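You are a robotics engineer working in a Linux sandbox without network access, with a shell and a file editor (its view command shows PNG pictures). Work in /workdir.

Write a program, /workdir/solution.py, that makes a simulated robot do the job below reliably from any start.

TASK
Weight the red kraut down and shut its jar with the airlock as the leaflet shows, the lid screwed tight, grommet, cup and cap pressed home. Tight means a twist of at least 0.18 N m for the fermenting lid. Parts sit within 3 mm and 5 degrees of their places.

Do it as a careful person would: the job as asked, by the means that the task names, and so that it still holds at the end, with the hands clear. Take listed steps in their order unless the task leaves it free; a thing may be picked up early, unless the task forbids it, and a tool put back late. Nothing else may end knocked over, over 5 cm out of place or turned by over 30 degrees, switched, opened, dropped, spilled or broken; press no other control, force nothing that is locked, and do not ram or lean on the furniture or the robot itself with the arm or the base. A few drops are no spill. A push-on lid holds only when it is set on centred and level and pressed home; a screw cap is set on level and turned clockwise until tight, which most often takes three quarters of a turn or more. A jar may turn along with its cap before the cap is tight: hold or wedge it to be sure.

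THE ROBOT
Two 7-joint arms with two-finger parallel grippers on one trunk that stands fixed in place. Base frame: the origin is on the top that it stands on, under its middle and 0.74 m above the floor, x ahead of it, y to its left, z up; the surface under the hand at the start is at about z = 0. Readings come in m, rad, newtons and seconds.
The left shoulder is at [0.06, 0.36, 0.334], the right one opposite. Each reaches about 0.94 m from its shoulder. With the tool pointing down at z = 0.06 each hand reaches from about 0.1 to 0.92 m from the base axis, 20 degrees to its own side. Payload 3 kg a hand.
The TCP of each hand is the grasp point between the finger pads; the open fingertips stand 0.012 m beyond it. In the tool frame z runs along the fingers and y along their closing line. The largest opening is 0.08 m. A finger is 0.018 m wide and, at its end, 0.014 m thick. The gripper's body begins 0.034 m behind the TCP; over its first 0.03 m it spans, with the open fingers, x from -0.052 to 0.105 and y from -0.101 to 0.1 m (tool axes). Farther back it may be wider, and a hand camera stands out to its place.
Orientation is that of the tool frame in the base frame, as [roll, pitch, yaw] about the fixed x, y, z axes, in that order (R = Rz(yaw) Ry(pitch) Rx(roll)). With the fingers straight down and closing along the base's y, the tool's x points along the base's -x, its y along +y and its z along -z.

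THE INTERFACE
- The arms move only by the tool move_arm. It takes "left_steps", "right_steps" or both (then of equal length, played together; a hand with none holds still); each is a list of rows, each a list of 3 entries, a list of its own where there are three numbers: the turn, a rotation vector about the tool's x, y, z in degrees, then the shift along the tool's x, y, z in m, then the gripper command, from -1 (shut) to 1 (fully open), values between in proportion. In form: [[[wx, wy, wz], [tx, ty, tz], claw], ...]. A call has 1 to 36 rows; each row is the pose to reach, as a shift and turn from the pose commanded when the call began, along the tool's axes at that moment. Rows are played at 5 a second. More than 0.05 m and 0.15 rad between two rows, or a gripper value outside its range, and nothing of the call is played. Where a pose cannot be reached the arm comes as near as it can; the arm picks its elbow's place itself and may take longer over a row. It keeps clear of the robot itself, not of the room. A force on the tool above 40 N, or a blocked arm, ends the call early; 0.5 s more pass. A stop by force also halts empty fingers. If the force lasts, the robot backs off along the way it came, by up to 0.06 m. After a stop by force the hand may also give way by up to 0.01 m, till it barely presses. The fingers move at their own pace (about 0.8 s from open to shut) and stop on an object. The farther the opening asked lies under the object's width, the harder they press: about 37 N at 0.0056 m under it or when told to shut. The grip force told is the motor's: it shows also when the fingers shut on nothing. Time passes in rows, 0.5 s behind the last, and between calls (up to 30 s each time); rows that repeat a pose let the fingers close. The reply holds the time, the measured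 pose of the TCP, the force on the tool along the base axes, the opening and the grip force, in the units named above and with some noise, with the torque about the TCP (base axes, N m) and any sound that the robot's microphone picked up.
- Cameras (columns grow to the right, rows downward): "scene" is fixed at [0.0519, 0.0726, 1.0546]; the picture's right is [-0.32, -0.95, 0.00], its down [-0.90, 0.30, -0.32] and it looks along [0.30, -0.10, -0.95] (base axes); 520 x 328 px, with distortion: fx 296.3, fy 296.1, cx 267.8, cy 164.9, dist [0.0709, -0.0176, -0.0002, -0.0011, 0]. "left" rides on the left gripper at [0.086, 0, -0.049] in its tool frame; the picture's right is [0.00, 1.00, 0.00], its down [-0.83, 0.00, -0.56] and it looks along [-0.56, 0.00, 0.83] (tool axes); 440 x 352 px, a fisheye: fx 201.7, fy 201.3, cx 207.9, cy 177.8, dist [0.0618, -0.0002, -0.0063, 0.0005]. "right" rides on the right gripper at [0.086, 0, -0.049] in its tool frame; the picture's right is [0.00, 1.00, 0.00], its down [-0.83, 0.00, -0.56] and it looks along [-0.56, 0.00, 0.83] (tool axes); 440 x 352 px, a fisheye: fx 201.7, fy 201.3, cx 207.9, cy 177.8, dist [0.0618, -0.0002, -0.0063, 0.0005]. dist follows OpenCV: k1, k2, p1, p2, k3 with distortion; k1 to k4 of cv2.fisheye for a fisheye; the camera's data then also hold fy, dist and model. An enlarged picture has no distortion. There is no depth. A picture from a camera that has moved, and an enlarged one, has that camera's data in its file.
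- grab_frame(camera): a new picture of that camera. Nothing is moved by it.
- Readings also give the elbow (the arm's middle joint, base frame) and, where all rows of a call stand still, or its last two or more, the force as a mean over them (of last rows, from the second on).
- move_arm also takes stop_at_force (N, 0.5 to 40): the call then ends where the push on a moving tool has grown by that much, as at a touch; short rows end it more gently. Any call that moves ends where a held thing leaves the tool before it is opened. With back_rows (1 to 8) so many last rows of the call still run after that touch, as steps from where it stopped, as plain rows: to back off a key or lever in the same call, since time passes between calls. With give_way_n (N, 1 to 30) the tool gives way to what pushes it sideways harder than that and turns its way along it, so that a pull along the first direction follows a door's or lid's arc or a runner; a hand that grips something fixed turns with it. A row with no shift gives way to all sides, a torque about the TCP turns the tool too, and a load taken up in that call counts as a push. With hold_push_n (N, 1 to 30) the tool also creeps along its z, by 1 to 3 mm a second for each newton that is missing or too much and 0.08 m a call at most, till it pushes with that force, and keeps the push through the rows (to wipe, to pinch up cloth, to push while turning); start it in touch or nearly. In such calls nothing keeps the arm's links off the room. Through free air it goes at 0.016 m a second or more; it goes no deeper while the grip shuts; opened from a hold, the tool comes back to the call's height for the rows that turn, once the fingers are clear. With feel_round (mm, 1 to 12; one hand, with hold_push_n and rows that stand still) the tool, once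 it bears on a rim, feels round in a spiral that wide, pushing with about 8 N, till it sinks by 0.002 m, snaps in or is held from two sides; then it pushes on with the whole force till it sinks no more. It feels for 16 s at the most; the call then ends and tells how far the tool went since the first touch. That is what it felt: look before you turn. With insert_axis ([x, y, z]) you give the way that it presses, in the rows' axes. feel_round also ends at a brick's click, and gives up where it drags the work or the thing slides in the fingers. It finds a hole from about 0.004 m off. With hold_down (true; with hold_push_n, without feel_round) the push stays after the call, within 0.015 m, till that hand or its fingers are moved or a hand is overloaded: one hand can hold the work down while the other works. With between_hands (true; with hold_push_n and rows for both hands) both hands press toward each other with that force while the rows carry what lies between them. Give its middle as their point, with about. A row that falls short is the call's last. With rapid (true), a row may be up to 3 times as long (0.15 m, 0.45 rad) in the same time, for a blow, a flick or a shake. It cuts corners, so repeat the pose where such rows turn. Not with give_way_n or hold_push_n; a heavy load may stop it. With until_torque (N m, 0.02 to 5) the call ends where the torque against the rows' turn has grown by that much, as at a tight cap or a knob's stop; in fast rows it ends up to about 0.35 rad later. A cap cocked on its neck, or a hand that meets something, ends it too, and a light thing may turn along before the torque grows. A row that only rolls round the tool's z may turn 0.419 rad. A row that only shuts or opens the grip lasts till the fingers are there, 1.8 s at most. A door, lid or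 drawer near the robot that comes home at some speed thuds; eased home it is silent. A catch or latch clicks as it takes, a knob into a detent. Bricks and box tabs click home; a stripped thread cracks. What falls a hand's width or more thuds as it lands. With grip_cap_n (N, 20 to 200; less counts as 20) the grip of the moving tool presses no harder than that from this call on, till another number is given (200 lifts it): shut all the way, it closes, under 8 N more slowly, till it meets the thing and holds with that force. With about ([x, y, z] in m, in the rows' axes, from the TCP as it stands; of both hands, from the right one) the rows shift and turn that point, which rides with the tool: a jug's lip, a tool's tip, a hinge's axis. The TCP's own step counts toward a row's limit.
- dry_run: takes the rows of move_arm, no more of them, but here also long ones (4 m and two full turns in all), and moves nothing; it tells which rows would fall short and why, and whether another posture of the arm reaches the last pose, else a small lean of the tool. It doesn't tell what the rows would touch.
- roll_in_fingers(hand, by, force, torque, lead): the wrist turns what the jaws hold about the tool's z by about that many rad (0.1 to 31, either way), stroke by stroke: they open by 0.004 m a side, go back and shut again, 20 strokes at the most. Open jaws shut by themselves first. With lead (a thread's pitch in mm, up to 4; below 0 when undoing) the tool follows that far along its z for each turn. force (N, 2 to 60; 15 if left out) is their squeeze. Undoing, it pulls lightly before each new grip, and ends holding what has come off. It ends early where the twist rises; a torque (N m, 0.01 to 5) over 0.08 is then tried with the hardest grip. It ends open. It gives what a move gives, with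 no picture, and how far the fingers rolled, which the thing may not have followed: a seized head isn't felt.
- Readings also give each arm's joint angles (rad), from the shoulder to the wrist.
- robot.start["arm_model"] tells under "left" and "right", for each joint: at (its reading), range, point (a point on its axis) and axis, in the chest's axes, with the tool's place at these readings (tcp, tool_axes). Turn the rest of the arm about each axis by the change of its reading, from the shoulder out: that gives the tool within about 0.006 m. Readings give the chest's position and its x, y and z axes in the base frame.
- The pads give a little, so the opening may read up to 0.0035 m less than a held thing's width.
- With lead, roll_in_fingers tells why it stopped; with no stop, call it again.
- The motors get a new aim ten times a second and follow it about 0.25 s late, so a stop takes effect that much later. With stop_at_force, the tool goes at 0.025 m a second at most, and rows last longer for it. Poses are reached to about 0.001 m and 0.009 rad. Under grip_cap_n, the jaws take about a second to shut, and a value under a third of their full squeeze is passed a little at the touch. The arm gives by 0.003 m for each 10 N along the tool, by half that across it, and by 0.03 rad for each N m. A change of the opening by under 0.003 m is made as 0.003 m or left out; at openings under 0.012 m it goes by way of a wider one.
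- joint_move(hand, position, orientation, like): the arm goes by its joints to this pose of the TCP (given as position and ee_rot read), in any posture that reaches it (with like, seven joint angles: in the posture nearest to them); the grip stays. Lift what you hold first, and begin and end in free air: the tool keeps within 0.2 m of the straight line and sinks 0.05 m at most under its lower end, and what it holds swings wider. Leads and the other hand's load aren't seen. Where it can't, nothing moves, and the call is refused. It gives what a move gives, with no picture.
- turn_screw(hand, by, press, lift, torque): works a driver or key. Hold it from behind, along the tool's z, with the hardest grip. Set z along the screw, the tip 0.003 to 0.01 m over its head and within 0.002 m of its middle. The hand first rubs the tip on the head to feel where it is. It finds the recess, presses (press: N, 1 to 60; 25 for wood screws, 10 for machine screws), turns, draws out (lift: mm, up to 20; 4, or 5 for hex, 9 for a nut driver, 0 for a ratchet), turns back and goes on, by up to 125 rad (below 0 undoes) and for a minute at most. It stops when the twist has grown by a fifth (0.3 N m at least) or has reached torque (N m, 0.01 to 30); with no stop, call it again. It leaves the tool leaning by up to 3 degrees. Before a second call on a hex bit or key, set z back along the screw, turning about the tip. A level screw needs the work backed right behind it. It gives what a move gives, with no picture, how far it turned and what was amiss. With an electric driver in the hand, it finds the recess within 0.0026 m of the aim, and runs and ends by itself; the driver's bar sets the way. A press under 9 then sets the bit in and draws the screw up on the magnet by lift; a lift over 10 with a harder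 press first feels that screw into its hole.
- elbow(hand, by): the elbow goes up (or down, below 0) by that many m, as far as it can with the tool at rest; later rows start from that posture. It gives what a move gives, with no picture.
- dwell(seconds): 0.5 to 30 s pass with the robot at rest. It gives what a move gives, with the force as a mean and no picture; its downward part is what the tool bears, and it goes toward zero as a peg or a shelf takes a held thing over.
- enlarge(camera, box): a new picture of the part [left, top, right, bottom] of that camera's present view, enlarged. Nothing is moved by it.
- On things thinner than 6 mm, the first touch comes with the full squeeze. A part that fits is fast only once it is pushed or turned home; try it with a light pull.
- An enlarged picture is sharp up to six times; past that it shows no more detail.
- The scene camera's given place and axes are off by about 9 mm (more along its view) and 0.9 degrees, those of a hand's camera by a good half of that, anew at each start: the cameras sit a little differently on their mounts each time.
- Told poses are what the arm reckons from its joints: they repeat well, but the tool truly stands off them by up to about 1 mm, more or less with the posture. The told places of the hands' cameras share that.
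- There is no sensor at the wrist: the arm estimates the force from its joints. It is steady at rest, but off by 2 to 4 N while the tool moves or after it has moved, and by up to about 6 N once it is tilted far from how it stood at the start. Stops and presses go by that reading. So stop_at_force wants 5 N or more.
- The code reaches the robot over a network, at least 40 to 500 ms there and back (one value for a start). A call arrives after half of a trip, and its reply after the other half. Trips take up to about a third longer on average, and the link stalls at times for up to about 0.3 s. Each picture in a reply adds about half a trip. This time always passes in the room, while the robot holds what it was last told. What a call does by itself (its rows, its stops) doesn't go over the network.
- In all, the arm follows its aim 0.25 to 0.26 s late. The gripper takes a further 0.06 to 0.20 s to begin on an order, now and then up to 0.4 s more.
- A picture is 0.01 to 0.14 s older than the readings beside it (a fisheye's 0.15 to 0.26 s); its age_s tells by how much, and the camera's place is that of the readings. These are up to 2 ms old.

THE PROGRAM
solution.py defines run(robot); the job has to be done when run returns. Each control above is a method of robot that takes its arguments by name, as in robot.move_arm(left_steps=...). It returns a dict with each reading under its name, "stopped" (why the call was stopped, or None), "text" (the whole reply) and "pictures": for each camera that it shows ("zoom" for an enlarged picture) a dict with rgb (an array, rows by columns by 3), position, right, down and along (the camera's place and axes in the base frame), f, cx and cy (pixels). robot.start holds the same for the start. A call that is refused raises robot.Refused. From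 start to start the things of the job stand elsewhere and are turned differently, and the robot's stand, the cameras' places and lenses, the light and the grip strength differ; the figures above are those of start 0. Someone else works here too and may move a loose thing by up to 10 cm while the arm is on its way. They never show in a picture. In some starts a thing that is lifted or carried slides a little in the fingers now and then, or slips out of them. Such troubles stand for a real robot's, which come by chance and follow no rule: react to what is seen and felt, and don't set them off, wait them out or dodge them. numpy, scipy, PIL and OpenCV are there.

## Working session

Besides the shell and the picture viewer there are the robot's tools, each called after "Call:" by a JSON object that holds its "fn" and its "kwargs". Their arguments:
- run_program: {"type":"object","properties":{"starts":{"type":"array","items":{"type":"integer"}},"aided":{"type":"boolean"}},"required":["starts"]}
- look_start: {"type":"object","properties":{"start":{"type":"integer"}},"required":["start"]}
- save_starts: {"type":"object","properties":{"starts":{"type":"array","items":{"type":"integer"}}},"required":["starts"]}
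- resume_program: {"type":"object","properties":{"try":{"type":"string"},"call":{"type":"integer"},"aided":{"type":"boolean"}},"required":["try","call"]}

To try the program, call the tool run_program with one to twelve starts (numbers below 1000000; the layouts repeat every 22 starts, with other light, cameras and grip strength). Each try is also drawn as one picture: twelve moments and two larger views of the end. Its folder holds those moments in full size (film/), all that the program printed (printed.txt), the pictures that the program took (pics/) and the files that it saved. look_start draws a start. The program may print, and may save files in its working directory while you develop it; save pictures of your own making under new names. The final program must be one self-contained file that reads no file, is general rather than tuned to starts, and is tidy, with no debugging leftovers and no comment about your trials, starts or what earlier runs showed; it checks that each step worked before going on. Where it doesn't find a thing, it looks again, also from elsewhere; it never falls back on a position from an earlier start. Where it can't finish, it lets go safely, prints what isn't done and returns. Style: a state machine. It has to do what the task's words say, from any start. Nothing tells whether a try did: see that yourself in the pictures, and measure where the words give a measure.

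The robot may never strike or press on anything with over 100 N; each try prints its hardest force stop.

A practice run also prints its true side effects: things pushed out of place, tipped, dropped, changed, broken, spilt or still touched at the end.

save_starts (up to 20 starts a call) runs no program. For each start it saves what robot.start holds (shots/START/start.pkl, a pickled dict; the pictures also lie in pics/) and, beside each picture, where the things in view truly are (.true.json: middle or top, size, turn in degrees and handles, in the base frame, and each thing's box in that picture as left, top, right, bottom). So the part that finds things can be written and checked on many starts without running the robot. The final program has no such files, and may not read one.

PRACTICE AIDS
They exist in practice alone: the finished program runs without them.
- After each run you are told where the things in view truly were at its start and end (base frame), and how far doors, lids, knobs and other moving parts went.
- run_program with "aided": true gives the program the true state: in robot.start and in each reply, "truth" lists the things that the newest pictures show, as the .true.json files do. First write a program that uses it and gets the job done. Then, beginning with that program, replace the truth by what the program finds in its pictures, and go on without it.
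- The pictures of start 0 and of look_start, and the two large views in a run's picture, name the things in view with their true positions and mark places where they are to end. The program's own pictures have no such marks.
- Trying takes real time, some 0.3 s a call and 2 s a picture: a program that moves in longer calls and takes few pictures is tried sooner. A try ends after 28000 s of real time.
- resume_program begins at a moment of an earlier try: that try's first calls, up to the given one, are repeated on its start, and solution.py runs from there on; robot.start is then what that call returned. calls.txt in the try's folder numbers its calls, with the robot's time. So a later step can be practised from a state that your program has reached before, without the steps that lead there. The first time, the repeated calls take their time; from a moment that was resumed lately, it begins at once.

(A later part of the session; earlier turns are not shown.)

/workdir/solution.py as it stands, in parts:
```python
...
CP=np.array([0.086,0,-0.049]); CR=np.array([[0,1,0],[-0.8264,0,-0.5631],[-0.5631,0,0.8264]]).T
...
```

View /workdir/start0/pics/000_scene.png

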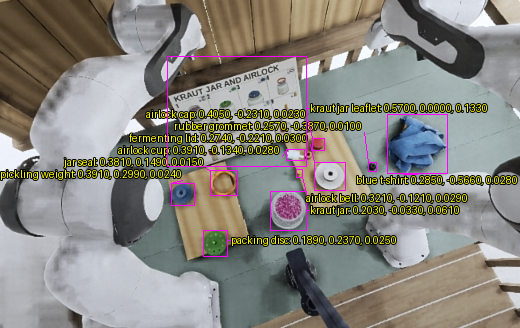

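```bash
cd /workdir && python3 -c "
import pickle,numpy as np
log=pickle.load(open('runs/005_start0/log.pkl','rb'))
for t,r in log: print(t,list(r['pictures']),r['left_position'],r['right_position'])
s=pickle.load(open('shots/0/start.pkl','rb'))
print(s.keys()); print(s['arm_model']); print(s['text'][:1500])
p=s['pictures']['left']; print({k:v for k,v in p.items() if k!='rgb'})
"; cat mont.py
```

```text
import sys,cv2,numpy as np
# mont.py out cols scale files...
out=sys.argv[1]; cols=int(sys.argv[2]); sc=float(sys.argv[3]); fs=sys.argv[4:]
ims=[]
for f in fs:
    im=cv2.imread(f); im=cv2.resize(im,None,fx=sc,fy=sc,interpolation=cv2.INTER_CUBIC if sc>1 else cv2.INTER_AREA)
    cv2.putText(im,'/'.join(f.split('/')[-3::2])[-28:] if f.count('/')>2 else f[-28:],(2,12),cv2.FONT_HERSHEY_SIMPLEX,0.42,(0,0,255),1)
    ims.append(im)
h=max(i.shape[0] for i in ims); w=max(i.shape[1] for i in ims)
rows=(len(ims)+cols-1)//cols
M=np.zeros((rows*h,cols*w,3),np.uint8)
for k,i in enumerate(ims):
    M[k//cols*h:k//cols*h+i.shape[0],k%cols*w:k%cols*w+i.shape[1]]=i
cv2.imwrite(out,M)Traceback (most recent call last):
  File "<string>", line 4, in <module>
    for t,r in log: print(t,list(r['pictures']),r['left_position'],r['right_position'])
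                                                ~^^^^^^^^^^^^^^^^^
KeyError: 'left_position'
```

```bash
cd /workdir && python3 -c "
import pickle,numpy as np
log=pickle.load(open('runs/005_start0/log.pkl','rb'))
for t,r in log: print(t,list(r['pictures']),end='; ')
s=pickle.load(open('shots/0/start.pkl','rb'))
print(s.keys()); print(s['arm_model']); print(s['text'][:1500])
p=s['pictures']['left']; print({k:v for k,v in p.items() if k!='rgb'})
"; ls runs/005_start0 runs/005_start0/pics | head -80
```

```text
packing disc ['zoom']; pickling weight ['zoom']; pickling weight ['zoom']; jar seal ['zoom']; jar seal ['zoom']; kraut jar ['zoom']; kraut jar ['zoom']; fermenting lid ['zoom']; fermenting lid ['zoom']; rubber grommet ['zoom']; airlock cap ['zoom']; airlock cap ['zoom']; airlock cup ['zoom']; airlock cup ['zoom']; dict_keys(['stopped', 'text', 'clock', 'left_position', 'left_ee_rot', 'left_force', 'left_torque', 'left_width', 'left_gripper_force', 'left_joint angles', 'left_elbow', 'right_position', 'right_ee_rot', 'right_force', 'right_torque', 'right_width', 'right_gripper_force', 'right_joint angles', 'right_elbow', 'chest position', 'chest axes', 'pictures', 'arm_model'])
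{'left': {'at': [0.26459, 0.33144, 0.06929, 1.61146, -0.02478, 1.19904, 0.33894], 'range': [[-2.86234, 2.86234], [-1.72788, 1.72788], [-2.86234, 2.86234], [0.10472, 3.03687], [-2.86234, 2.86234], [-0.57596, 3.12414], [-3.64774, 2.07694]], 'point': [[0.06, 0.36, 0.0], [0.06, 0.36, 0.0], [0.1592, 0.3331, 0.2988], [0.2329, 0.3072, 0.2721], [0.5992, 0.1802, 0.2096], [0.5992, 0.1802, 0.2096], [0.6823, 0.1509, 0.1027]], 'axis': [[0.0, 0.0, -1.0], [0.2615, 0.9652, 0.0], [-0.3141, 0.0851, -0.9456], [0.3241, 0.9457, -0.0225], [-0.8788, 0.3099, 0.3628], [0.3327, 0.943, 0.0005], [-0.0006, -0.0003, 1.0]], 'slides': [False, False, False, False, False, False, False], 'tcp': [0.6823, 0.151, 0.0027], 'tool_axes': [[-1.0, 0.0001, -0.0006], [0.0001, 1.0, 0.0003], [0.0006, 0.0003, -1.0]]}, 'right': {'at': [-0.16005, -0.41923, -0.01536, 2.36859, -0.00681, 1.19189, -0.17104], 'range': [[-2.86234, 2.86234], [-1.72788, 1.72788], [-2.86234, 2.86234], [0.10472, 3.03687], [-2.86234, 2.86234], [-0.57596, 3.12414], [-3.64774, 2.07694]], 'point': [[0.06, -0.36, 0.0], [0.06, -0.36, 0.0], [-0.067, -0.3395, 0.2887], [0.0072, -0.3528, 0.3222], [0.3887, -0.4194, 0.257], [0.3887, -0.4194, 0.257], [0.4754, -0.4345, 0.15]], 'axis': [[0.0, 0.0, 1.0], [0.1593, 0.9872, 0.0], [-0.4019, 0.0649, 0.9134], [0.1732, 0.9849, 0.0063], [0.9155, -0.1586, -0.3696], [0.1707, 0.9853, 0.0], [0.0002, -0.0001, -1.0]], 'slides': [False, False, False, False, False, False, False], 'tcp': [0.4755, -0.4345, 0.05], 'tool_axes': [[-1.0, 0.0005, -0.0002], [0.0005, 1.0, -0.0001], [0.0002, -0.0001, -1.0]]}}
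clock: 0.0
left_position: [0.6822, 0.1512, 0.3368]
left_ee_rot: [3.142, 0.0, 3.141]
left_force: [0.0, 0.0, 0.0]
left_torque: [0.0, 0.0, 0.0]
left_width: 0.08
left_gripper_force: 0.1
left_joint angles: [0.265, 0.332, 0.07, 1.611, -0.024, 1.199, 0.339]
left_elbow: [0.233, 0.307, 0.606]
right_position: [0.4757, -0.4343, 0.384]
right_ee_rot: [-3.141, 0.0, 3.142]
right_force: [0.0, 0.0, 0.0]
right_torque: [0.0, 0.0, 0.0]
right_width: 0.08
right_gripper_force: 0.0
right_joint angles: [-0.161, -0.419, -0.016, 2.368, -0.007, 1.192, -0.171]
right_elbow: [0.0071, -0.353, 0.6558]
chest position: [-0.0, 0.0, 0.3341]
chest axes: [[1.0, 0.0004, 0.0], [-0.0004, 1.0, 0.0], [0.0, 0.0, 1.0]]
{'position': array([0.5971, 0.151 , 0.3855]), 'right': array([7.e-04, 1.e+00, 5.e-04]), 'down': array([ 8.263e-01, -7.000e-04,  5.634e-01]), 'along': array([ 5.634e-01,  1.000e-04, -8.263e-01]), 'f': 201.7, 'cx': 207.9, 'cy': 177.8, 'fy': 201.3, 'dist': array([ 0.0618, -0.0002, -0.0063,  0.0005]), 'model': 'fisheye', 'age_s': 0.24}
runs/005_start0:
calls.txt
film
film.png
log.pkl
pics
printed.txt
solution.py

runs/005_start0/pics:
000_left.json
000_left.png
000_right.json
000_right.png
000_scene.json
000_scene.png
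004_zoom.json
004_zoom.png
007_zoom.json
007_zoom.png
010_zoom.json
010_zoom.png
012_zoom.json
012_zoom.png
014_zoom.json
014_zoom.png
018_zoom.json
018_zoom.png
020_zoom.json
020_zoom.png
024_zoom.json
024_zoom.png
027_zoom.json
027_zoom.png
030_zoom.json
030_zoom.png
033_zoom.json
033_zoom.png
035_zoom.json
035_zoom.png
038_zoom.json
038_zoom.png
040_zoom.json
040_zoom.png
```

```bash
cd /workdir && python3 mont.py v/m.png 5 0.7 runs/005_start0/pics/*zoom.png && python3 mont.py v/m2.png 3 1 start0/pics/000_left.png start0/pics/000_right.png shots/3/pics/000_left.png
```

```text
(no output)
```

View /workdir/v/m.png

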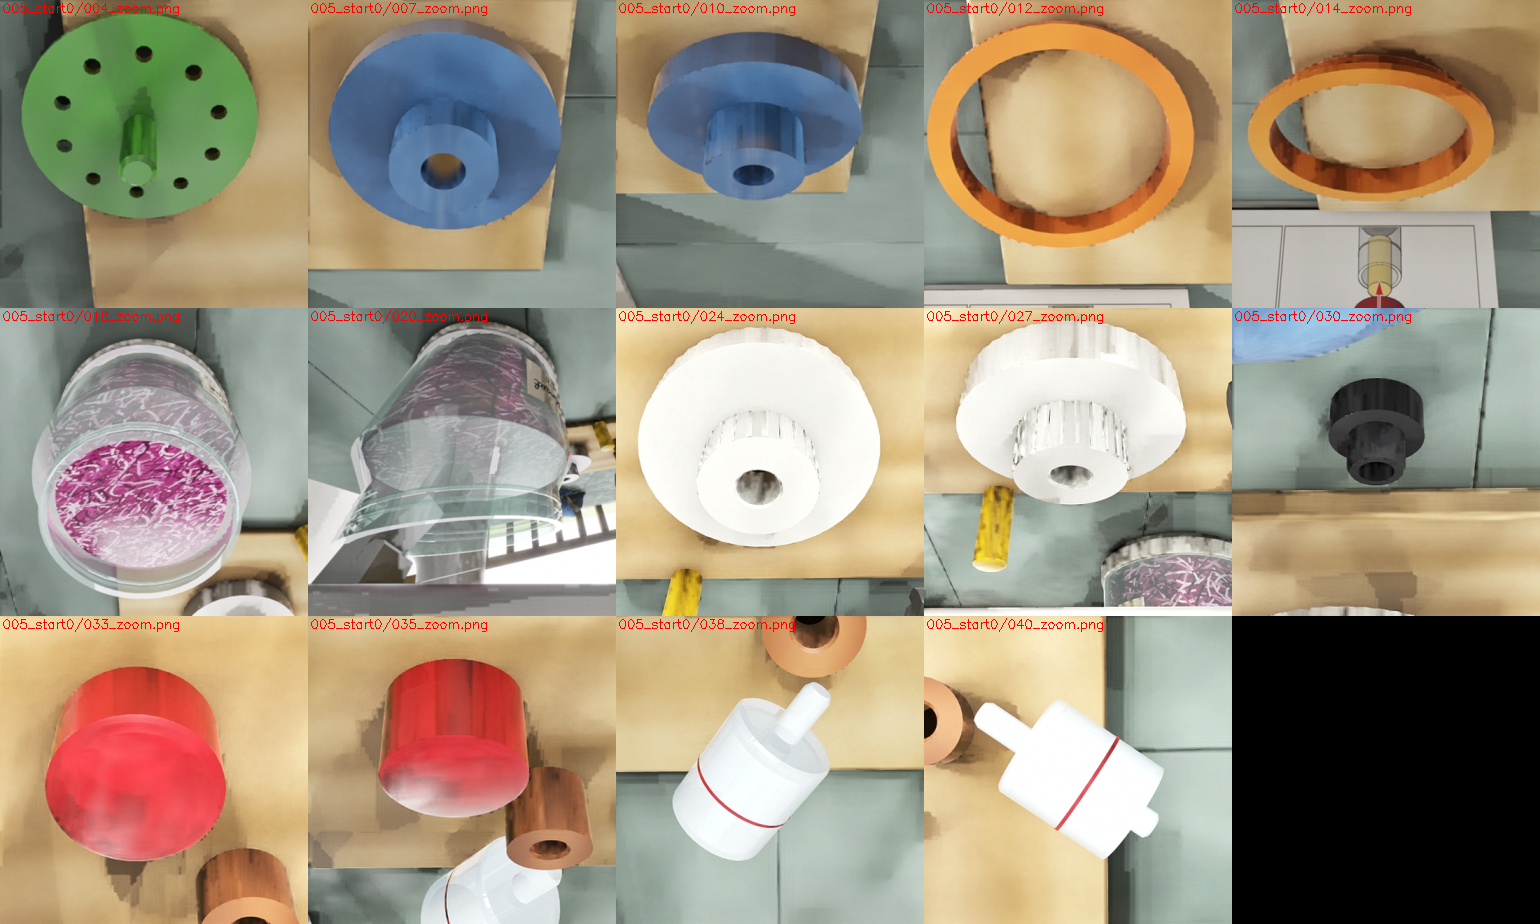

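```bash
mkdir -p /workdir/src/old && cd /workdir/src && mv ba.py fing.py fing2.py devlib.py old/ && cat > p0_head.py <<'EOF'
"""Weights the red kraut down and shuts its jar with the airlock, in the leaflet's order.

Every part is a body of revolution. The hand cameras, calibrated against the fingers, find the
parts by colour and measure them by fitting their outlines. A state machine (class Job) takes each
part through find, pick, set, fasten and check. Lengths are in metres, except in the tables
marked as millimetres.
"""
import itertools

import cv2
import numpy as np
from scipy.sparse.csgraph import dijkstra
from scipy.spatial import cKDTree
from scipy.spatial.transform import Rotation

MM = 0.001
X, Y, UP = np.eye(3)
SIDES = ("left", "right")


class Setback(Exception):
    """A step did not work out; the state machine decides what comes next."""


# ---------------------------------------------------------------- geometry

def norm(v):
    return np.linalg.norm(v, axis=-1)


def unit(v):
    v = np.asarray(v, float)
    return v / np.maximum(norm(v), 1e-12)[..., None]


def dot(a, b):
    return (a * b).sum(-1)


def degrees_between(a, b):
    return np.degrees(np.arccos(np.clip(dot(a, b), -1, 1)))


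def turn(axis, angle):
    """Rotation matrices about a unit axis, for an angle or an array of angles (rad)."""
    k = np.cross(np.eye(3), axis)
    angle = np.asarray(angle, float)[..., None, None]
    return np.eye(3) + np.sin(angle) * k + (1 - np.cos(angle)) * (k @ k)


def swing(a, b):
    """The shortest rotation that takes unit vector a to unit vector b."""
    normal = np.cross(a, b)
    axis = unit(normal) if norm(normal) > 1e-9 else across(a)[0]
    return turn(axis, np.arctan2(norm(normal), a @ b))


def across(axis):
    """Two unit vectors that make a right-handed frame with the axis."""
    first = unit(np.cross(Y if abs(axis[1]) < 0.9 else X, axis))
    return first, np.cross(axis, first)


def pose(rotation=np.eye(3), position=(0, 0, 0)):
    """Homogeneous transforms; stacks of rotations and positions broadcast."""
    rotation, position = np.asarray(rotation), np.asarray(position)
    out = np.zeros(np.broadcast_shapes(rotation.shape[:-2], position.shape[:-1]) + (4, 4))
    out[..., :3, :3], out[..., :3, 3], out[..., 3, 3] = rotation, position, 1
    return out


def shift(offset):
    return pose(position=offset)


def inverse(t):
    back = np.swapaxes(t[..., :3, :3], -1, -2)
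    return pose(back, -(back @ t[..., :3, 3:])[..., 0])


def carry(t, points):
    """Points (n, 3) moved by a transform, or by each of a stack of transforms."""
    return points @ np.swapaxes(t[..., :3, :3], -1, -2) + t[..., None, :3, 3]


def grid(*ranges):
    return np.stack(np.meshgrid(*ranges, indexing="ij"), -1).reshape(-1, len(ranges))


def spaced(low, high, step):
    return np.linspace(low, high, int(np.ceil(abs(high - low) / step - 1e-9)) + 1)


def pointing_down(yaw, lean=0.0):
    """Tool axes (degrees): fingers down, the camera side raised by lean and facing along yaw."""
    return turn(UP, np.radians(yaw)) @ turn(Y, np.radians(np.add(lean, 180)))


EOF
cat > p3_arm.py <<'EOF'
# ---------------------------------------------------------------- arms and free space

JOINT_WEIGHT = np.array([1.0, 1.0, 0.8, 0.8, 0.5, 0.5, 0.3])
GRIPPER_BALLS = MM * np.array(        # millimetres: centre in the tool's axes and radius
    [[0, y, -66, 42] for y in (-70, -25, 25, 70)] + [[-38, 0, -58, 27], [50, 0, -65, 30], [84, 0, -60, 33]]
    + [[0, 0, -120, 52], [0, 55, -122, 38], [0, 0, -165, 52], [0, 0, -207, 55], [0, 0, -243, 50]])


def gripper_boxes(opening):
    """Fingertips, finger links, body, plug and camera as (low, high) corners in the tool's axes."""
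    half = opening / 2 / MM
    boxes = [[[-9, half, -8], [9, half + 14.5, 12]], [[-9, -half - 14.5, -8], [9, -half, 12]],
             [[-10.5, half, -34], [10.5, half + 25.5, -8]], [[-10.5, -half - 25.5, -34], [10.5, -half, -8]],
             [[-30, -102, -130], [30, 102, -34]], [[-53, -18, -78], [-30, 18, -38]],
             [[30, -28, -90], [107, 28, -34]]]
    return MM * np.array(boxes)


def gripper_points(opening, step=1.0):
    """Points on the faces of the gripper's boxes; with the default step, their corners."""
    out = []
    for low, high in gripper_boxes(opening):
        points = grid(*(spaced(a, b, step) for a, b in zip(low, high)))
        out.append(points[(np.isclose(points, low) | np.isclose(points, high)).any(1)])
    return np.vstack(out)


def gripper_gap(tools, opening, points):
    """Distance from the gripper, at each tool pose, to the nearest of the points."""
    gaps = np.full(len(tools), 0.05)
    boxes = gripper_boxes(opening)
    for i, back in enumerate(inverse(tools)):
        near = carry(back, points)
        near = near[(abs(near - [0.027, 0, -0.06]) < [0.11, 0.13, 0.1]).all(1)]
        if len(near):
            beyond = np.maximum(boxes[:, :1] - near, near - boxes[:, 1:])
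            gaps[i] = (norm(np.maximum(beyond, 0)) + np.minimum(beyond.max(-1), 0)).min()
    return gaps


def angle_about(axis, start, end):
    return np.arctan2(dot(np.cross(start, end), axis), dot(start, end) - dot(start, axis) * dot(end, axis))


def two_turns(first, second, start, end, branch):
    """Angles about two square axes such that turn(first) turn(second) takes start to end; else NaN."""
    a, b = dot(end, first), dot(start, second)
    rest = dot(start, start) - a * a - b * b
    height = branch * np.sqrt(np.where(rest > -1e-6, abs(rest), np.nan))
    middle = a[:, None] * first + b[:, None] * second + height[:, None] * np.cross(first, second)
    return angle_about(first, middle, end), angle_about(second, start, middle)


class Arm:
    """Kinematics of one arm, and balls that cover its links."""

    def __init__(self, side, start):
        model = start["arm_model"][side]
        chest = pose(np.array(start["chest axes"]).T, start["chest position"])
        self.at = np.array(model["at"])
        self.low, self.high = np.array(model["range"]).T
        self.point = carry(chest, np.array(model["point"]))
        self.axis = unit(np.array(model["axis"]) @ chest[:3, :3].T)
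        self.tool = chest @ pose(np.array(model["tool_axes"]).T, model["tcp"])
        shoulder, _, upper, elbow, wrist = self.point[:5]
        fore = wrist + self.axis[4] * ((elbow - wrist) @ self.axis[4])
        hinge = self.axis
        balls = [(0, shoulder - UP * drop, radius) for drop, radius in ((0.27, 0.1), (0.19, 0.075), (0.11, 0.065))]
        balls += [(1, shoulder + hinge[1] * offset, 0.068) for offset in (-0.06, 0.06)]
        balls += [(2, shoulder + (upper - shoulder) * part, 0.063) for part in (0.33, 0.57, 0.8)]
        balls += [(4, elbow + hinge[3] * offset, 0.062) for offset in (-0.05, 0.05)]
        balls += [(5, fore + (wrist - fore) * part + hinge[5] * offset, radius) for part, offset, radius in
                  ((0.2, 0, 0.063), (0.42, 0.01, 0.06), (0.6, 0.07, 0.045), (0.8, 0.085, 0.045),
                   (1, 0.075, 0.058), (1, 0, 0.058))]
        self.link, self.centre, self.radius = (np.array(column) for column in zip(*balls))

    def joint(self, i, angle):
        rotation = turn(self.axis[i], angle)
        return pose(rotation, self.point[i] - rotation @ self.point[i])

    def links(self, q):
        """For postures (n, 7): how the base and each link stand off their places in the model."""
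        frames = [np.tile(np.eye(4), (len(q), 1, 1))]
        for i in range(7):
            frames.append(frames[-1] @ self.joint(i, q[:, i] - self.at[i]))
        return np.stack(frames, 1)

    def tools(self, q):
        return self.links(q)[:, 7] @ self.tool

    def balls(self, q, extra):
        """Centres (n, m, 3) and radii of the links' balls, then the gripper's and the extra ones."""
        frames = self.links(q)
        arm = (frames[:, self.link, :3, :3] @ self.centre[..., None])[..., 0] + frames[:, self.link, :3, 3]
        hand = np.vstack([GRIPPER_BALLS, extra])
        return (np.concatenate([arm, carry(frames[:, 7] @ self.tool, hand[:, :3])], 1),
                np.concatenate([self.radius, hand[:, 3]]))

    def postures(self, tools, count=48):
        """Closed-form postures for tool poses, for a sweep of the last joint: (pose index, q)."""
        index, last = grid(np.arange(len(tools)), np.linspace(self.low[6] + 0.1, self.high[6] - 0.1, count)).T
        index, last = index.astype(int), last - self.at[6]
        sixth = tools[index] @ inverse(self.tool) @ self.joint(6, -last)
        shoulder, elbow, wrist = self.point[0], self.point[3], self.point[4]
        seen = carry(inverse(sixth), shoulder[None])[:, 0] - wrist
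        upper, fore = shoulder - elbow, wrist - elbow
        cosine = (upper @ upper + fore @ fore - dot(seen, seen)) / (2 * norm(upper) * norm(fore))
        inner = np.arccos(np.where(abs(cosine) < 1, cosine, np.nan))
        bend = angle_about(self.axis[3], fore, upper) - inner
        goal = carry(self.joint(3, -bend), shoulder[None])[:, 0] - wrist
        found = []
        for wrist_branch, shoulder_branch in itertools.product((1, -1), repeat=2):
            roll, pitch = two_turns(self.axis[4], self.axis[5], seen, goal, wrist_branch)
            lower = turn(self.axis[3], bend) @ turn(self.axis[4], roll) @ turn(self.axis[5], pitch)
            third = sixth[:, :3, :3] @ np.swapaxes(lower, 1, 2)
            pan, lift = two_turns(self.axis[0], self.axis[1], np.tile(self.axis[2], (len(last), 1)),
                                  third @ self.axis[2], shoulder_branch)
            rest = np.swapaxes(turn(self.axis[0], pan) @ turn(self.axis[1], lift), 1, 2) @ third
            twist = angle_about(self.axis[2], self.axis[1], rest @ self.axis[1])
            found.append(np.stack([pan, lift, twist, bend, roll, pitch, last], 1) + self.at)
        q = (np.vstack(found) - self.low) % (2 * np.pi) + self.low
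        good = (self.margin(q) > 0.07)
        return np.tile(index, 4)[good], q[good]

    def margin(self, q):
        return np.minimum(q - self.low, self.high - q).min(-1)

    def strain(self, q):
        """How awkward postures are: near a joint's limit, or far from elbow-up and untwisted."""
        room = np.minimum(q - self.low, self.high - q)
        return ((np.maximum(0.45 - room, 0) / 0.25) ** 2).sum(-1) + (q[:, [0, 2, 4]] ** 2) @ [0.25, 0.35, 0.15]


class Space:
    """Where one arm, with its load, may go: clear of the things, the room and both arms."""

    def __init__(self, arm, load, points, other_balls):
        self.arm, self.load = arm, load
        self.things = cKDTree(points)
        self.other = other_balls

    def gap(self, q, gripper=True):
        """Least clearance of each posture; without gripper, of the links behind the gripper only."""
        centres, radii = self.arm.balls(q, self.load)
        links = len(self.arm.radius)
        keep = np.arange(5, len(radii)) if gripper else np.r_[5:links, links + 7:links + len(GRIPPER_BALLS)]
        moving, size = centres[:, keep], radii[keep]
        x, y, z = np.moveaxis(moving, -1, 0)
        room = [z - BOARD, REACH_X - x, x - BEHIND_X, REACH_Y[1] - y, y - REACH_Y[0],
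                np.maximum(SHELF[0] - x, SHELF[1] - z),
                np.hypot(np.maximum(x - 0.06 + 0.2 * np.maximum(z - 0.12, 0), 0), np.maximum(abs(y) - 0.05, 0)),
                self.things.query(moving, distance_upper_bound=0.16)[0],
                (norm(moving[:, :, None] - self.other[0]) - self.other[1]).min(-1) - 0.01]
        own = norm(centres[:, links - 2:, None] - centres[:, None, :7]) - radii[links - 2:, None] - radii[:7]
        return np.minimum((np.min(room, 0) - size).min(1), own.min((1, 2)) + 0.005)

    def clear_between(self, a, b, margin):
        return self.gap(a + (b - a) * spaced(0, 1, 0.05 / max(abs(b - a).max(), 0.05))[:, None]).min() >= margin

    def route(self, start, goal, rng):
        """Postures from start to goal whose straight joint moves are clear; None if none is found."""
        ends = np.array([start, goal])
        margin = min(0.02, self.gap(ends).min() - 0.003)
        if self.clear_between(start, goal, margin):
            return ends
        raised = shift(UP * np.array([[0.05], [0.1], [0.17]]))[:, None] @ self.arm.tools(ends)
        near = start + (goal - start) * rng.random((900, 1))
        near += rng.normal(size=near.shape) * rng.uniform(0.1, 0.8, (len(near), 1))
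        nodes = np.vstack([self.arm.postures(raised.reshape(-1, 4, 4), 24)[1], near[self.arm.margin(near) > 0.1]])
        nodes = np.vstack([ends, nodes[self.gap(nodes) > 0.025][:350]])
        cost = norm((nodes[:, None] - nodes) * JOINT_WEIGHT) + 0.25
        checked = set()
        for _ in range(400):
            length, before = dijkstra(cost, indices=0, return_predecessors=True)
            if length[1] > 99:
                break
            path = [1]
            while path[-1]:
                path.append(before[path[-1]])
            for a, b in zip(path, path[1:]):
                if (a, b) not in checked and not self.clear_between(nodes[a], nodes[b], margin):
                    cost[a, b] = cost[b, a] = 999
                    break
                checked.add((a, b))
            else:
                return nodes[path[::-1]]
        return None


EOF
cat > /tmp/t_arm.py <<'EOF'
import pickle,time
src=open('/workdir/src/p0_head.py').read()+"BOARD=0.01;REACH_X=0.74;BEHIND_X=-0.3;REACH_Y=(-0.85,0.66);SHELF=(0.5,0.76)\n"+open('/workdir/src/p3_arm.py').read()
exec(src)
np.set_printoptions(precision=3,suppress=True,linewidth=150)
for k in (0,3,7):
  s=pickle.load(open(f'/workdir/shots/{k}/start.pkl','rb'))
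  for side in SIDES:
    a=Arm(side,s)
    rng=np.random.default_rng(0)
    T=pose(pointing_down(rng.uniform(-180,180,200),rng.uniform(0,60,200)),rng.uniform([0.15,-0.4,0.05],[0.5,0.4,0.4],(200,3)))
    t=time.time(); i,q=a.postures(T); t=time.time()-t
    E=a.tools(q)-T[i]
    print(k,side,len(q),len(set(i)),'%.2fs'%t,abs(E[:,:3,3]).max(),abs(E[:,:3,:3]).max(), np.percentile(abs(E[:,:3,3]).max(1),[50,99]))
    i,q=a.postures(a.tool[None]); print(a.at,q[np.argmin(norm(q-a.at))])
EOF
python3 /tmp/t_arm.py
```

```text
0 left 4429 172 0.08s 0.00010371232299710709 2.275058523346085e-05 [0. 0.]
[ 0.265  0.331  0.069  1.611 -0.025  1.199  0.339] [ 0.295  0.331  0.033  1.612 -0.012  1.199  0.331]
0 right 4589 188 0.06s 5.798030485404393e-05 4.31577412052242e-06 [0. 0.]
[-0.16  -0.419 -0.015  2.369 -0.007  1.192 -0.171] [-0.064 -0.421 -0.1    2.368 -0.044  1.193 -0.139]
3 left 4424 172 0.07s 0.00010702197578721373 4.6215450665854085e-06 [0. 0.]
[ 0.394  0.077  0.113  2.057 -0.01   1.008  0.513] [-0.241  0.105  0.764  2.057 -0.086  1.01   0.566]
3 right 4587 188 0.06s 6.052617072710431e-05 4.394383826854955e-05 [0. 0.]
[-0.124 -0.412 -0.001  2.464  0.     1.09  -0.127] [-0.16  -0.412  0.032  2.464  0.015  1.09  -0.139]
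7 left 4429 172 0.06s 0.0001080794472014257 3.3033896165851617e-06 [0. 0.]
[ 0.452  0.062  0.059  2.106 -0.005  0.973  0.514] [-0.282  0.09   0.807  2.105 -0.078  0.975  0.566]
7 right 4587 188 0.06s 0.00034582137448280204 0.0016589435578019361 [0. 0.]
[-0.021 -0.248  0.022  2.219  0.003  1.174 -0.003] [-0.111 -0.25   0.106  2.219  0.025  1.174 -0.021]
```

```bash
cd /workdir/src && cat > p1_things.py <<'EOF'
# ---------------------------------------------------------------- the things

BOARD = 0.011                         # top of the boards that the parts lie on
REACH_X, BEHIND_X, REACH_Y = 0.72, -0.3, (-0.85, 0.66)     # the arms keep inside these bounds
SHELF = (0.5, 0.76)                   # and out of the corner beyond this x and above this z


class Shape:
    """A body of revolution: its profile (radius, height) runs from the foot outward, up and back."""

    def __init__(self, name, colour, profile):
        self.name, self.colour = name, colour
        self.profile = MM * np.array(profile, float)
        self.radius, self.height = self.profile.max(0)
        self.reach = np.hypot(self.radius, self.height / 2)
        points = []
        for a, b in zip(self.profile, self.profile[1:]):
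            for part in spaced(0, 1, 0.004 / max(norm(b - a), 0.004)):
                radius, height = a + (b - a) * part
                angle = spaced(0, 2 * np.pi, 0.005 / max(radius, 0.003))[1:]
                points.append(np.c_[radius * np.cos(angle), radius * np.sin(angle), height + 0 * angle])
        self.points = np.vstack(points)


class Body:
    """A shape at a place: the middle of its foot and its axis."""

    def __init__(self, shape, foot, axis=UP):
        self.shape, self.foot, self.axis = shape, np.array(foot, float), unit(axis)
        self.frame = pose(np.array([*across(self.axis), self.axis]).T, self.foot)

    @classmethod
    def around(cls, shape, middle, axis):
        return cls(shape, middle - axis * shape.height / 2, axis)

    def at(self, height):
        return self.foot + self.axis * height

    @property
    def middle(self):
        return self.at(self.shape.height / 2)

    @property
    def tilt(self):
        return degrees_between(self.axis, UP)

    def moved(self, t):
        return Body(self.shape, carry(t, self.foot[None])[0], t[:3, :3] @ self.axis)

    def points(self):
        return carry(self.frame, self.shape.points)

    def lowest(self):
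        radius, height = self.shape.profile.T
        return self.foot[2] + (height * self.axis[2] - radius * norm(self.axis[:2])).min()

    def first_hit(self, origins, directions, beyond=0.0):
        """How far each ray goes, from beyond on, until it meets the body; infinite if it misses."""
        o = ((origins - self.foot) @ self.frame[:3, :3]).T[..., None]
        d = (directions @ self.frame[:3, :3]).T[..., None]
        (radius, height), (out, rise) = self.shape.profile[:-1].T, np.diff(self.shape.profile, axis=0).T
        rise = np.where(rise == 0, 1e-5, rise)
        base, slope = radius + out / rise * (o[2] - height), out / rise * d[2]
        a = d[0] ** 2 + d[1] ** 2 - slope ** 2 + 1e-12
        b = o[0] * d[0] + o[1] * d[1] - base * slope
        square = b * b - a * (o[0] ** 2 + o[1] ** 2 - base ** 2)
        t = (np.multiply.outer([-1, 1], np.sqrt(abs(square))) - b) / a
        part = (o[2] + t * d[2] - height) / rise
        return np.where((square >= 0) & (part >= 0) & (part <= 1) & (t > beyond), t, np.inf).min((0, 2))

    def edges(self, eye, step):
        """Points and tangents along the rims, and along the flanks as they outline from the eye."""
        local = (eye - self.foot) @ self.frame[:3, :3]
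        points, tangents = [], []
        for radius, height in np.unique(self.shape.profile[self.shape.profile[:, 0] > 0], axis=0):
            angle = spaced(0, 2 * np.pi, min(step / radius, 0.3))[1:]
            points.append(np.c_[radius * np.cos(angle), radius * np.sin(angle), height + 0 * angle])
            tangents.append(np.c_[-np.sin(angle), np.cos(angle), 0 * angle])
        for a, b in zip(self.shape.profile, self.shape.profile[1:]):
            out, rise = b - a
            cosine = (a[0] + out / rise * (local[2] - a[1])) / norm(local[:2]) if rise > 0.004 else 1
            if abs(cosine) < 0.97:
                for angle in np.arctan2(local[1], local[0]) + np.arccos(cosine) * np.array([-1, 1]):
                    lift = np.array([[np.cos(angle), np.sin(angle), 0], UP])
                    part = spaced(0.15, 0.85, min(step / rise, 0.35))[:, None]
                    points.append((a + (b - a) * part) @ lift)
                    tangents.append(unit((b - a) @ lift) + 0 * part)
        return carry(self.frame, np.vstack(points)), np.vstack(tangents) @ self.frame[:3, :3].T


# Profiles in millimetres.
JAR = Shape("jar", "magenta", [(0, 0), (59.5, 0), (59.5, 10), (56, 10), (56, 90), (47, 102), (47, 122), (43, 122),
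                               (43, 88), (0, 88)])
DISC = Shape("packing disc", "green", [(0, 0), (41, 0), (41, 3), (5, 3), (5, 29), (4, 30), (0, 30)])
WEIGHT = Shape("weight", "blue", [(6.5, 0), (38.5, 0), (38.5, 12), (16, 12), (16, 28), (6.5, 28), (6.5, 0)])
SEAL = Shape("seal", "orange", [(38, 0), (42.5, 0), (42.5, 7.5), (47, 7.5), (47, 10.5), (38, 10.5), (38, 0)])
LID = Shape("lid", "white", [(49, 0), (52, 0), (52, 20), (24, 20), (24, 40), (9.3, 40), (9.3, 17), (49, 17), (49, 0)])
GROMMET = Shape("grommet", "black", [(5, 0), (9, 0), (9, 10), (14, 10), (14, 20), (5, 20), (5, 0)])
CUP = Shape("cup", "white", [(0, 0), (5, 0), (5, 20), (17.5, 20), (17.5, 58), (15.5, 58), (15.5, 23), (5, 23),
                             (5, 66), (0, 66)])
BELL = Shape("bell", "yellow", [(8, 0), (9.5, 0), (9.5, 38), (0, 38), (0, 36), (8, 36), (8, 0)])
CAP = Shape("cap", "red", [(18, 0), (21, 0), (21, 25), (0, 25), (0, 23), (18, 23), (18, 0)])
PARTS = (DISC, WEIGHT, SEAL, LID, GROMMET, CUP, BELL, CAP)


EOF
cat > p2_view.py <<'EOF'
# ---------------------------------------------------------------- pictures

FINGER_EDGES = MM * np.array([        # millimetres, in the tool's axes, y from a pad's inner face outward
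    [[8.93, 9.29, -4.5], [8.72, 9.31, 7]], [[6.3, 4, 11.15], [6.3, 9, 11.15]],
    [[8.48, 3, -5.57], [8.48, 8.5, -5.57]], [[-8.85, 3, -5.72], [-8.85, 8, -5.72]],
    [[-7, 7.91, -6.14], [7, 7.9, -6.14]], [[8.94, 16.82, -8.1], [10.07, 23.71, -20.2]],
    [[10.18, 25.18, -25], [10.22, 25.18, -28]], [[-9.25, 9.06, -8.13], [-9.9, 13.98, -16.72]],
    [[8.7, 14.3, -4], [8.61, 14.27, 7]]])
BODY_EDGE = MM * np.array([[14.08, -30, -34.44], [14.08, 30, -34.44]])


def told_camera(picture):
    return pose(np.array([picture["right"], picture["down"], picture["along"]]).T, picture["position"])


class Lens:
    """Maps between a camera's axes and its pixels."""

    def __init__(self, picture):
        self.fisheye = picture.get("model") == "fisheye"
        self.focal = np.array([picture["f"], picture.get("fy", picture["f"])])
        self.centre = np.array([picture["cx"], picture["cy"]]) - 0.5
        self.size = np.array(picture["rgb"].shape[1::-1])
        self.angles = np.linspace(0, 1.5, 300)
        if self.fisheye:
            self.radii = self.angles * np.polyval([*picture["dist"][::-1], 1], self.angles ** 2)

    def pixels(self, local):
        flat, depth = local[..., :2], local[..., 2]
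        if self.fisheye:
            radius = np.interp(np.arctan2(norm(flat), depth), self.angles, self.radii, right=9)
            return unit(flat) * radius[..., None] * self.focal + self.centre
        return flat / np.maximum(depth, 1e-3)[..., None] * self.focal + self.centre

    def rays(self, pixels):
        flat = (pixels - self.centre) / self.focal
        if self.fisheye:
            angle = np.interp(norm(flat), self.radii, self.angles)[..., None]
            return np.concatenate([unit(flat) * np.sin(angle), np.cos(angle)], -1)
        return unit(np.concatenate([flat, np.ones_like(flat[..., :1])], -1))

    def shows(self, pixels, border=2):
        return ((pixels > border) & (pixels < self.size - 1 - border)).all(-1)


class View:
    """A picture from a hand's camera, with the pose of the tool and of the camera on it."""

    def __init__(self, picture, tool, mount, opening):
        self.lens = Lens(picture)
        self.rgb = cv2.GaussianBlur(picture["rgb"].astype(np.float32), (0, 0), 0.7)
        self.tool, self.opening = tool, opening
        self.camera = tool @ mount
        self.eye = self.camera[:3, 3]

    def pixels(self, points):
        return self.lens.pixels((points - self.eye) @ self.camera[:3, :3])

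    def rays(self, pixels):
        return self.lens.rays(pixels) @ self.camera[:3, :3].T

    def scale(self, point):
        """Pixels to the metre at a point."""
        return norm(self.pixels(point + MM * np.array(across(unit(point - self.eye)))) - self.pixels(point)).mean() / MM

    def covered(self, points, others=()):
        """Which points lie behind the gripper or behind other bodies."""
        back = inverse(self.tool)
        eye = carry(back, self.eye[None])[0]
        boxes = gripper_boxes(self.opening)[:5] + MM * np.array([[-1.2, -1.2, -1.2], [1.2, 1.2, 1.2]])
        boxes[4, 1, 0] = 0.018
        t = (boxes - eye) / (carry(back, points) - eye + 1e-9)[:, None, None]
        enter, leave = t.min(2).max(-1), t.max(2).min(-1)
        hidden = ((enter < leave) & (enter < 1) & (leave > 0)).any(1)
        for body in others:
            hidden |= body.first_hit(self.eye[None], unit(points - self.eye)) < norm(points - self.eye) - 0.0015
        return hidden

    def normals(self, points, tangents):
        """Pixels of edge points, their normals, and how far they move along these for a shift."""
        pixels = self.pixels(points)
        slope = (self.pixels(points[:, None] + 1e-5 * np.eye(3)) - pixels[:, None]) / 1e-5
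        normals = unit((tangents[..., None] * slope).sum(1))[:, ::-1] * [-1, 1]
        return pixels, normals, dot(slope, normals[:, None])


def sample(image, pixels):
    return cv2.remap(image, pixels.astype(np.float32), None, cv2.INTER_LINEAR, borderMode=cv2.BORDER_REPLICATE)


def profiles(image, pixels, normals, offsets):
    """The image along each normal, averaged a little along the edge."""
    lines = pixels[:, None] + offsets[:, None] * normals[:, None]
    beside = (normals[:, ::-1] * [-1, 1])[:, None]
    return sum(sample(image, lines + step * beside) for step in (-1.5, 0, 1.5)) / 3


def peaks(response, offsets):
    """Offset and height of each line's best peak, near ones preferred; height 0 where it has none."""
    inner = response[:, 1:-1]
    ranked = inner * (inner >= response[:, :-2]) * (inner >= response[:, 2:])
    ranked = ranked * np.exp(-(offsets[1:-1] / offsets[-1]) ** 2)
    best, lines = ranked.argmax(1) + 1, np.arange(len(response))
    a, b, c = (response[lines, best + i] for i in (-1, 0, 1))
    fine = np.clip(0.5 * (a - c) / np.minimum(a - 2 * b + c, -1e-6), -1, 1)
    return offsets[best] + fine * (offsets[1] - offsets[0]), b * (ranked.max(1) > 0)


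def nearest_edges(image, pixels, normals, reach):
    """Offset (pixels) and contrast of the colour edge that each normal crosses within reach."""
    offsets = np.arange(-np.ceil(reach) - 1.5, np.ceil(reach) + 1.6, 0.5)
    lines = profiles(image, pixels, normals, offsets)
    return peaks(norm(lines[:, 4:] - lines[:, :-4]), offsets[2:-2])


def finger_edges(opening):
    segments = [BODY_EDGE] + [(edge + Y * opening / 2) * [1, side, 1] for edge in FINGER_EDGES for side in (1, -1)]
    part = np.linspace(0, 1, 8)[:, None]
    return (np.vstack([a + (b - a) * part for a, b in segments]),
            np.repeat([unit(b - a) for a, b in segments], len(part), 0))


def calibrate(shots, mount):
    """The camera's pose on the tool from pictures of the fingers, and the share of edges that fit it."""
    offsets = MM * grid(spaced(-12, 12, 1), spaced(-12, 12, 1), spaced(-27, 27, 3)) @ mount[:3, :3].T
    score = 0
    for picture, opening in shots:
        view = View(picture, np.eye(4), mount, opening)
        points, tangents = (rows[1::3] for rows in finger_edges(opening))
        normals = view.normals(points, tangents)[1]
        grey = cv2.GaussianBlur(np.sqrt(view.rgb.mean(2)), (0, 0), 1.5)
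        slope = sample(np.stack(np.gradient(grey)[::-1], -1), view.pixels(points - offsets[:, None]))
        score = score + np.minimum(abs(dot(slope, normals)), 0.4).sum(1)
    mount = shift(offsets[score.argmax()]) @ mount
    for reach in (8, 6, 4, 3, 2, 2):
        rows, misses = [], []
        for picture, opening in shots:
            view = View(picture, np.eye(4), mount, opening)
            points, tangents = finger_edges(opening)
            pixels, normals, slope = view.normals(points, tangents)
            miss, contrast = nearest_edges(view.rgb, pixels, normals, reach)
            good = view.lens.shows(pixels, 4) & (contrast > 8)
            rows.append(np.c_[slope, np.cross(points, slope)][good])
            misses.append(miss[good])
        step, misses = robust_step(np.vstack(rows), np.concatenate(misses), reach / 4, np.eye(6) * 100, np.zeros(6))
        mount = inverse(pose(Rotation.from_rotvec(step[3:]).as_matrix(), step[:3])) @ mount
    return mount, (abs(misses) < 0.6).sum() / (len(shots) * len(points))


def robust_step(rows, misses, spread, prior, drift, weights=1.0):
    """Least squares that plays down outliers, with prior rows pulling the drift back to zero."""
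    step = np.zeros(rows.shape[1])
    for width in (3, 2, 1, 1, 1):
        trust = weights / (1 + ((misses - rows @ step) / (spread * width)) ** 2) ** 2 / spread ** 2
        step = np.linalg.solve((rows.T * trust) @ rows + prior.T @ prior,
                               (rows.T * trust) @ misses - prior.T @ prior @ drift)
    return step, misses - rows @ step


EOF
cat > /workdir/build.py <<'EOF'
import sys,glob
# build.py [dev tail files...] : solution.py = src/p*.py (+ tails)
src=''.join(open(f).read() for f in sorted(glob.glob('/workdir/src/p[0-9]*.py'))).rstrip('\n')+'\n'
open('/workdir/core.py','w').write(src)
for f in sys.argv[1:]: src+='\n\n'+open('/workdir/src/'+f+'.py').read()
compile(src,'solution.py','exec'); open('/workdir/solution.py','w').write(src); print(src.count('\n'),'lines')
EOF
cd /workdir && python3 build.py && cat > /tmp/t_cal.py <<'EOF'
import sys,pickle,time; sys.path.insert(0,'/workdir')
from core import *
np.set_printoptions(precision=2,suppress=True,linewidth=150)
S,res=pickle.load(open('v/fing.pkl','rb'))
CR=Rotation.from_euler('zyx',[90,-34.21,0],degrees=True).as_matrix(); N=np.array([0.086,0,-0.049])
for d,h,x in res:
    log=pickle.load(open(d+'/log.pkl','rb')); shots=[]
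    for t,r in log:
        if t=='fing_'+h:
            shots.append((r['pictures']['zoom'],r[h+'_width'] or -0.0021))
            told=inverse(pose(Rotation.from_euler('xyz',r[h+'_ee_rot']).as_matrix(),r[h+'_position']))@told_camera(r['pictures']['zoom'])
    e=CR.T@(told[:3,3]-N); CP=N+CR[:,2]*(e[2] if e[2]>0.0012 else 0)
    ref=pose(CR@Rotation.from_rotvec(x[3:6]).as_matrix(),CP+CR@x[:3])
    t=time.time(); m,q=calibrate(shots,told); t=time.time()-t
    P=np.array([[0,0,0],[0,0,0.08],[0.08,0,0.1]])
    print(d,h,'q %.2f t %.1f'%(q,t),'rot',np.degrees(Rotation.from_matrix((inverse(ref)@m)[:3,:3]).as_rotvec()),(carry(m@inverse(ref),P)-P).ravel()*1e3)
EOF
python3 /tmp/t_cal.py
```

```text
549 lines
runs/008_start0 left q 0.69 t 0.2 rot [-0.04 -0.07  0.  ] [ 0.02 -0.02 -0.04 -0.04 -0.1  -0.04 -0.05 -0.06  0.02]
runs/008_start0 right q 0.85 t 0.2 rot [-0.   -0.01  0.01] [ 0.   -0.01  0.   -0.   -0.02  0.01 -0.    0.01  0.01]
runs/008_start1 left q 0.74 t 0.2 rot [-0.03  0.02 -0.06] [-0.   -0.01 -0.02 -0.04 -0.04 -0.02 -0.05 -0.13  0.02]
runs/008_start1 right q 0.81 t 0.2 rot [-0.03  0.01 -0.01] [-0.21  0.    0.31 -0.26  0.    0.31 -0.27 -0.01  0.35]
runs/008_start2 left q 0.79 t 0.2 rot [-0.04  0.02 -0.01] [ 0.02 -0.02 -0.02 -0.03  0.   -0.03 -0.04 -0.01  0.02]
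runs/008_start2 right q 0.83 t 0.2 rot [-0.02 -0.06  0.02] [ 0.22  0.   -0.31  0.2  -0.05 -0.31  0.19 -0.   -0.29]
runs/008_start3 left q 0.73 t 0.2 rot [ 0.01 -0.03 -0.01] [-0.    0.    0.    0.01 -0.04  0.    0.02 -0.04 -0.01]
runs/008_start3 right q 0.77 t 0.2 rot [-0.1   0.   -0.02] [ 0.01 -0.   -0.01 -0.12 -0.01 -0.02 -0.16 -0.04  0.12]
runs/008_start4 left q 0.79 t 0.2 rot [-0.03 -0.01 -0.01] [ 0.01  0.01 -0.02 -0.02 -0.01 -0.02 -0.03 -0.02  0.01]
runs/008_start4 right q 0.76 t 0.2 rot [ 0.03  0.02 -0.03] [-0.03 -0.01  0.02  0.01 -0.01  0.02  0.03 -0.06 -0.02]
runs/008_start5 left q 0.77 t 0.2 rot [-0.05  0.01 -0.03] [ 0.03 -0.02 -0.02 -0.04 -0.03 -0.02 -0.05 -0.08  0.06]
runs/008_start5 right q 0.81 t 0.2 rot [ 0.02  0.02 -0.02] [ 0.   -0.    0.01  0.03  0.01  0.01  0.03 -0.02 -0.01]
runs/008_start8 left q 0.69 t 0.2 rot [-0.07 -0.05  0.  ] [-0.01 -0.   -0.03 -0.11 -0.06 -0.02 -0.13 -0.03  0.08]
runs/008_start8 right q 0.80 t 0.2 rot [ 0.06  0.02 -0.03] [-0.05  0.01  0.04  0.03  0.01  0.04  0.05 -0.04 -0.04]
runs/008_start9 left q 0.81 t 0.2 rot [ 0.06 -0.02 -0.01] [-0.75 -0.01  1.12 -0.67 -0.04  1.13 -0.65 -0.04  1.04]
runs/008_start9 right q 0.83 t 0.2 rot [ 0.03 -0.01  0.  ] [-0.02  0.01  0.01  0.02 -0.    0.01  0.03  0.01 -0.03]
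```

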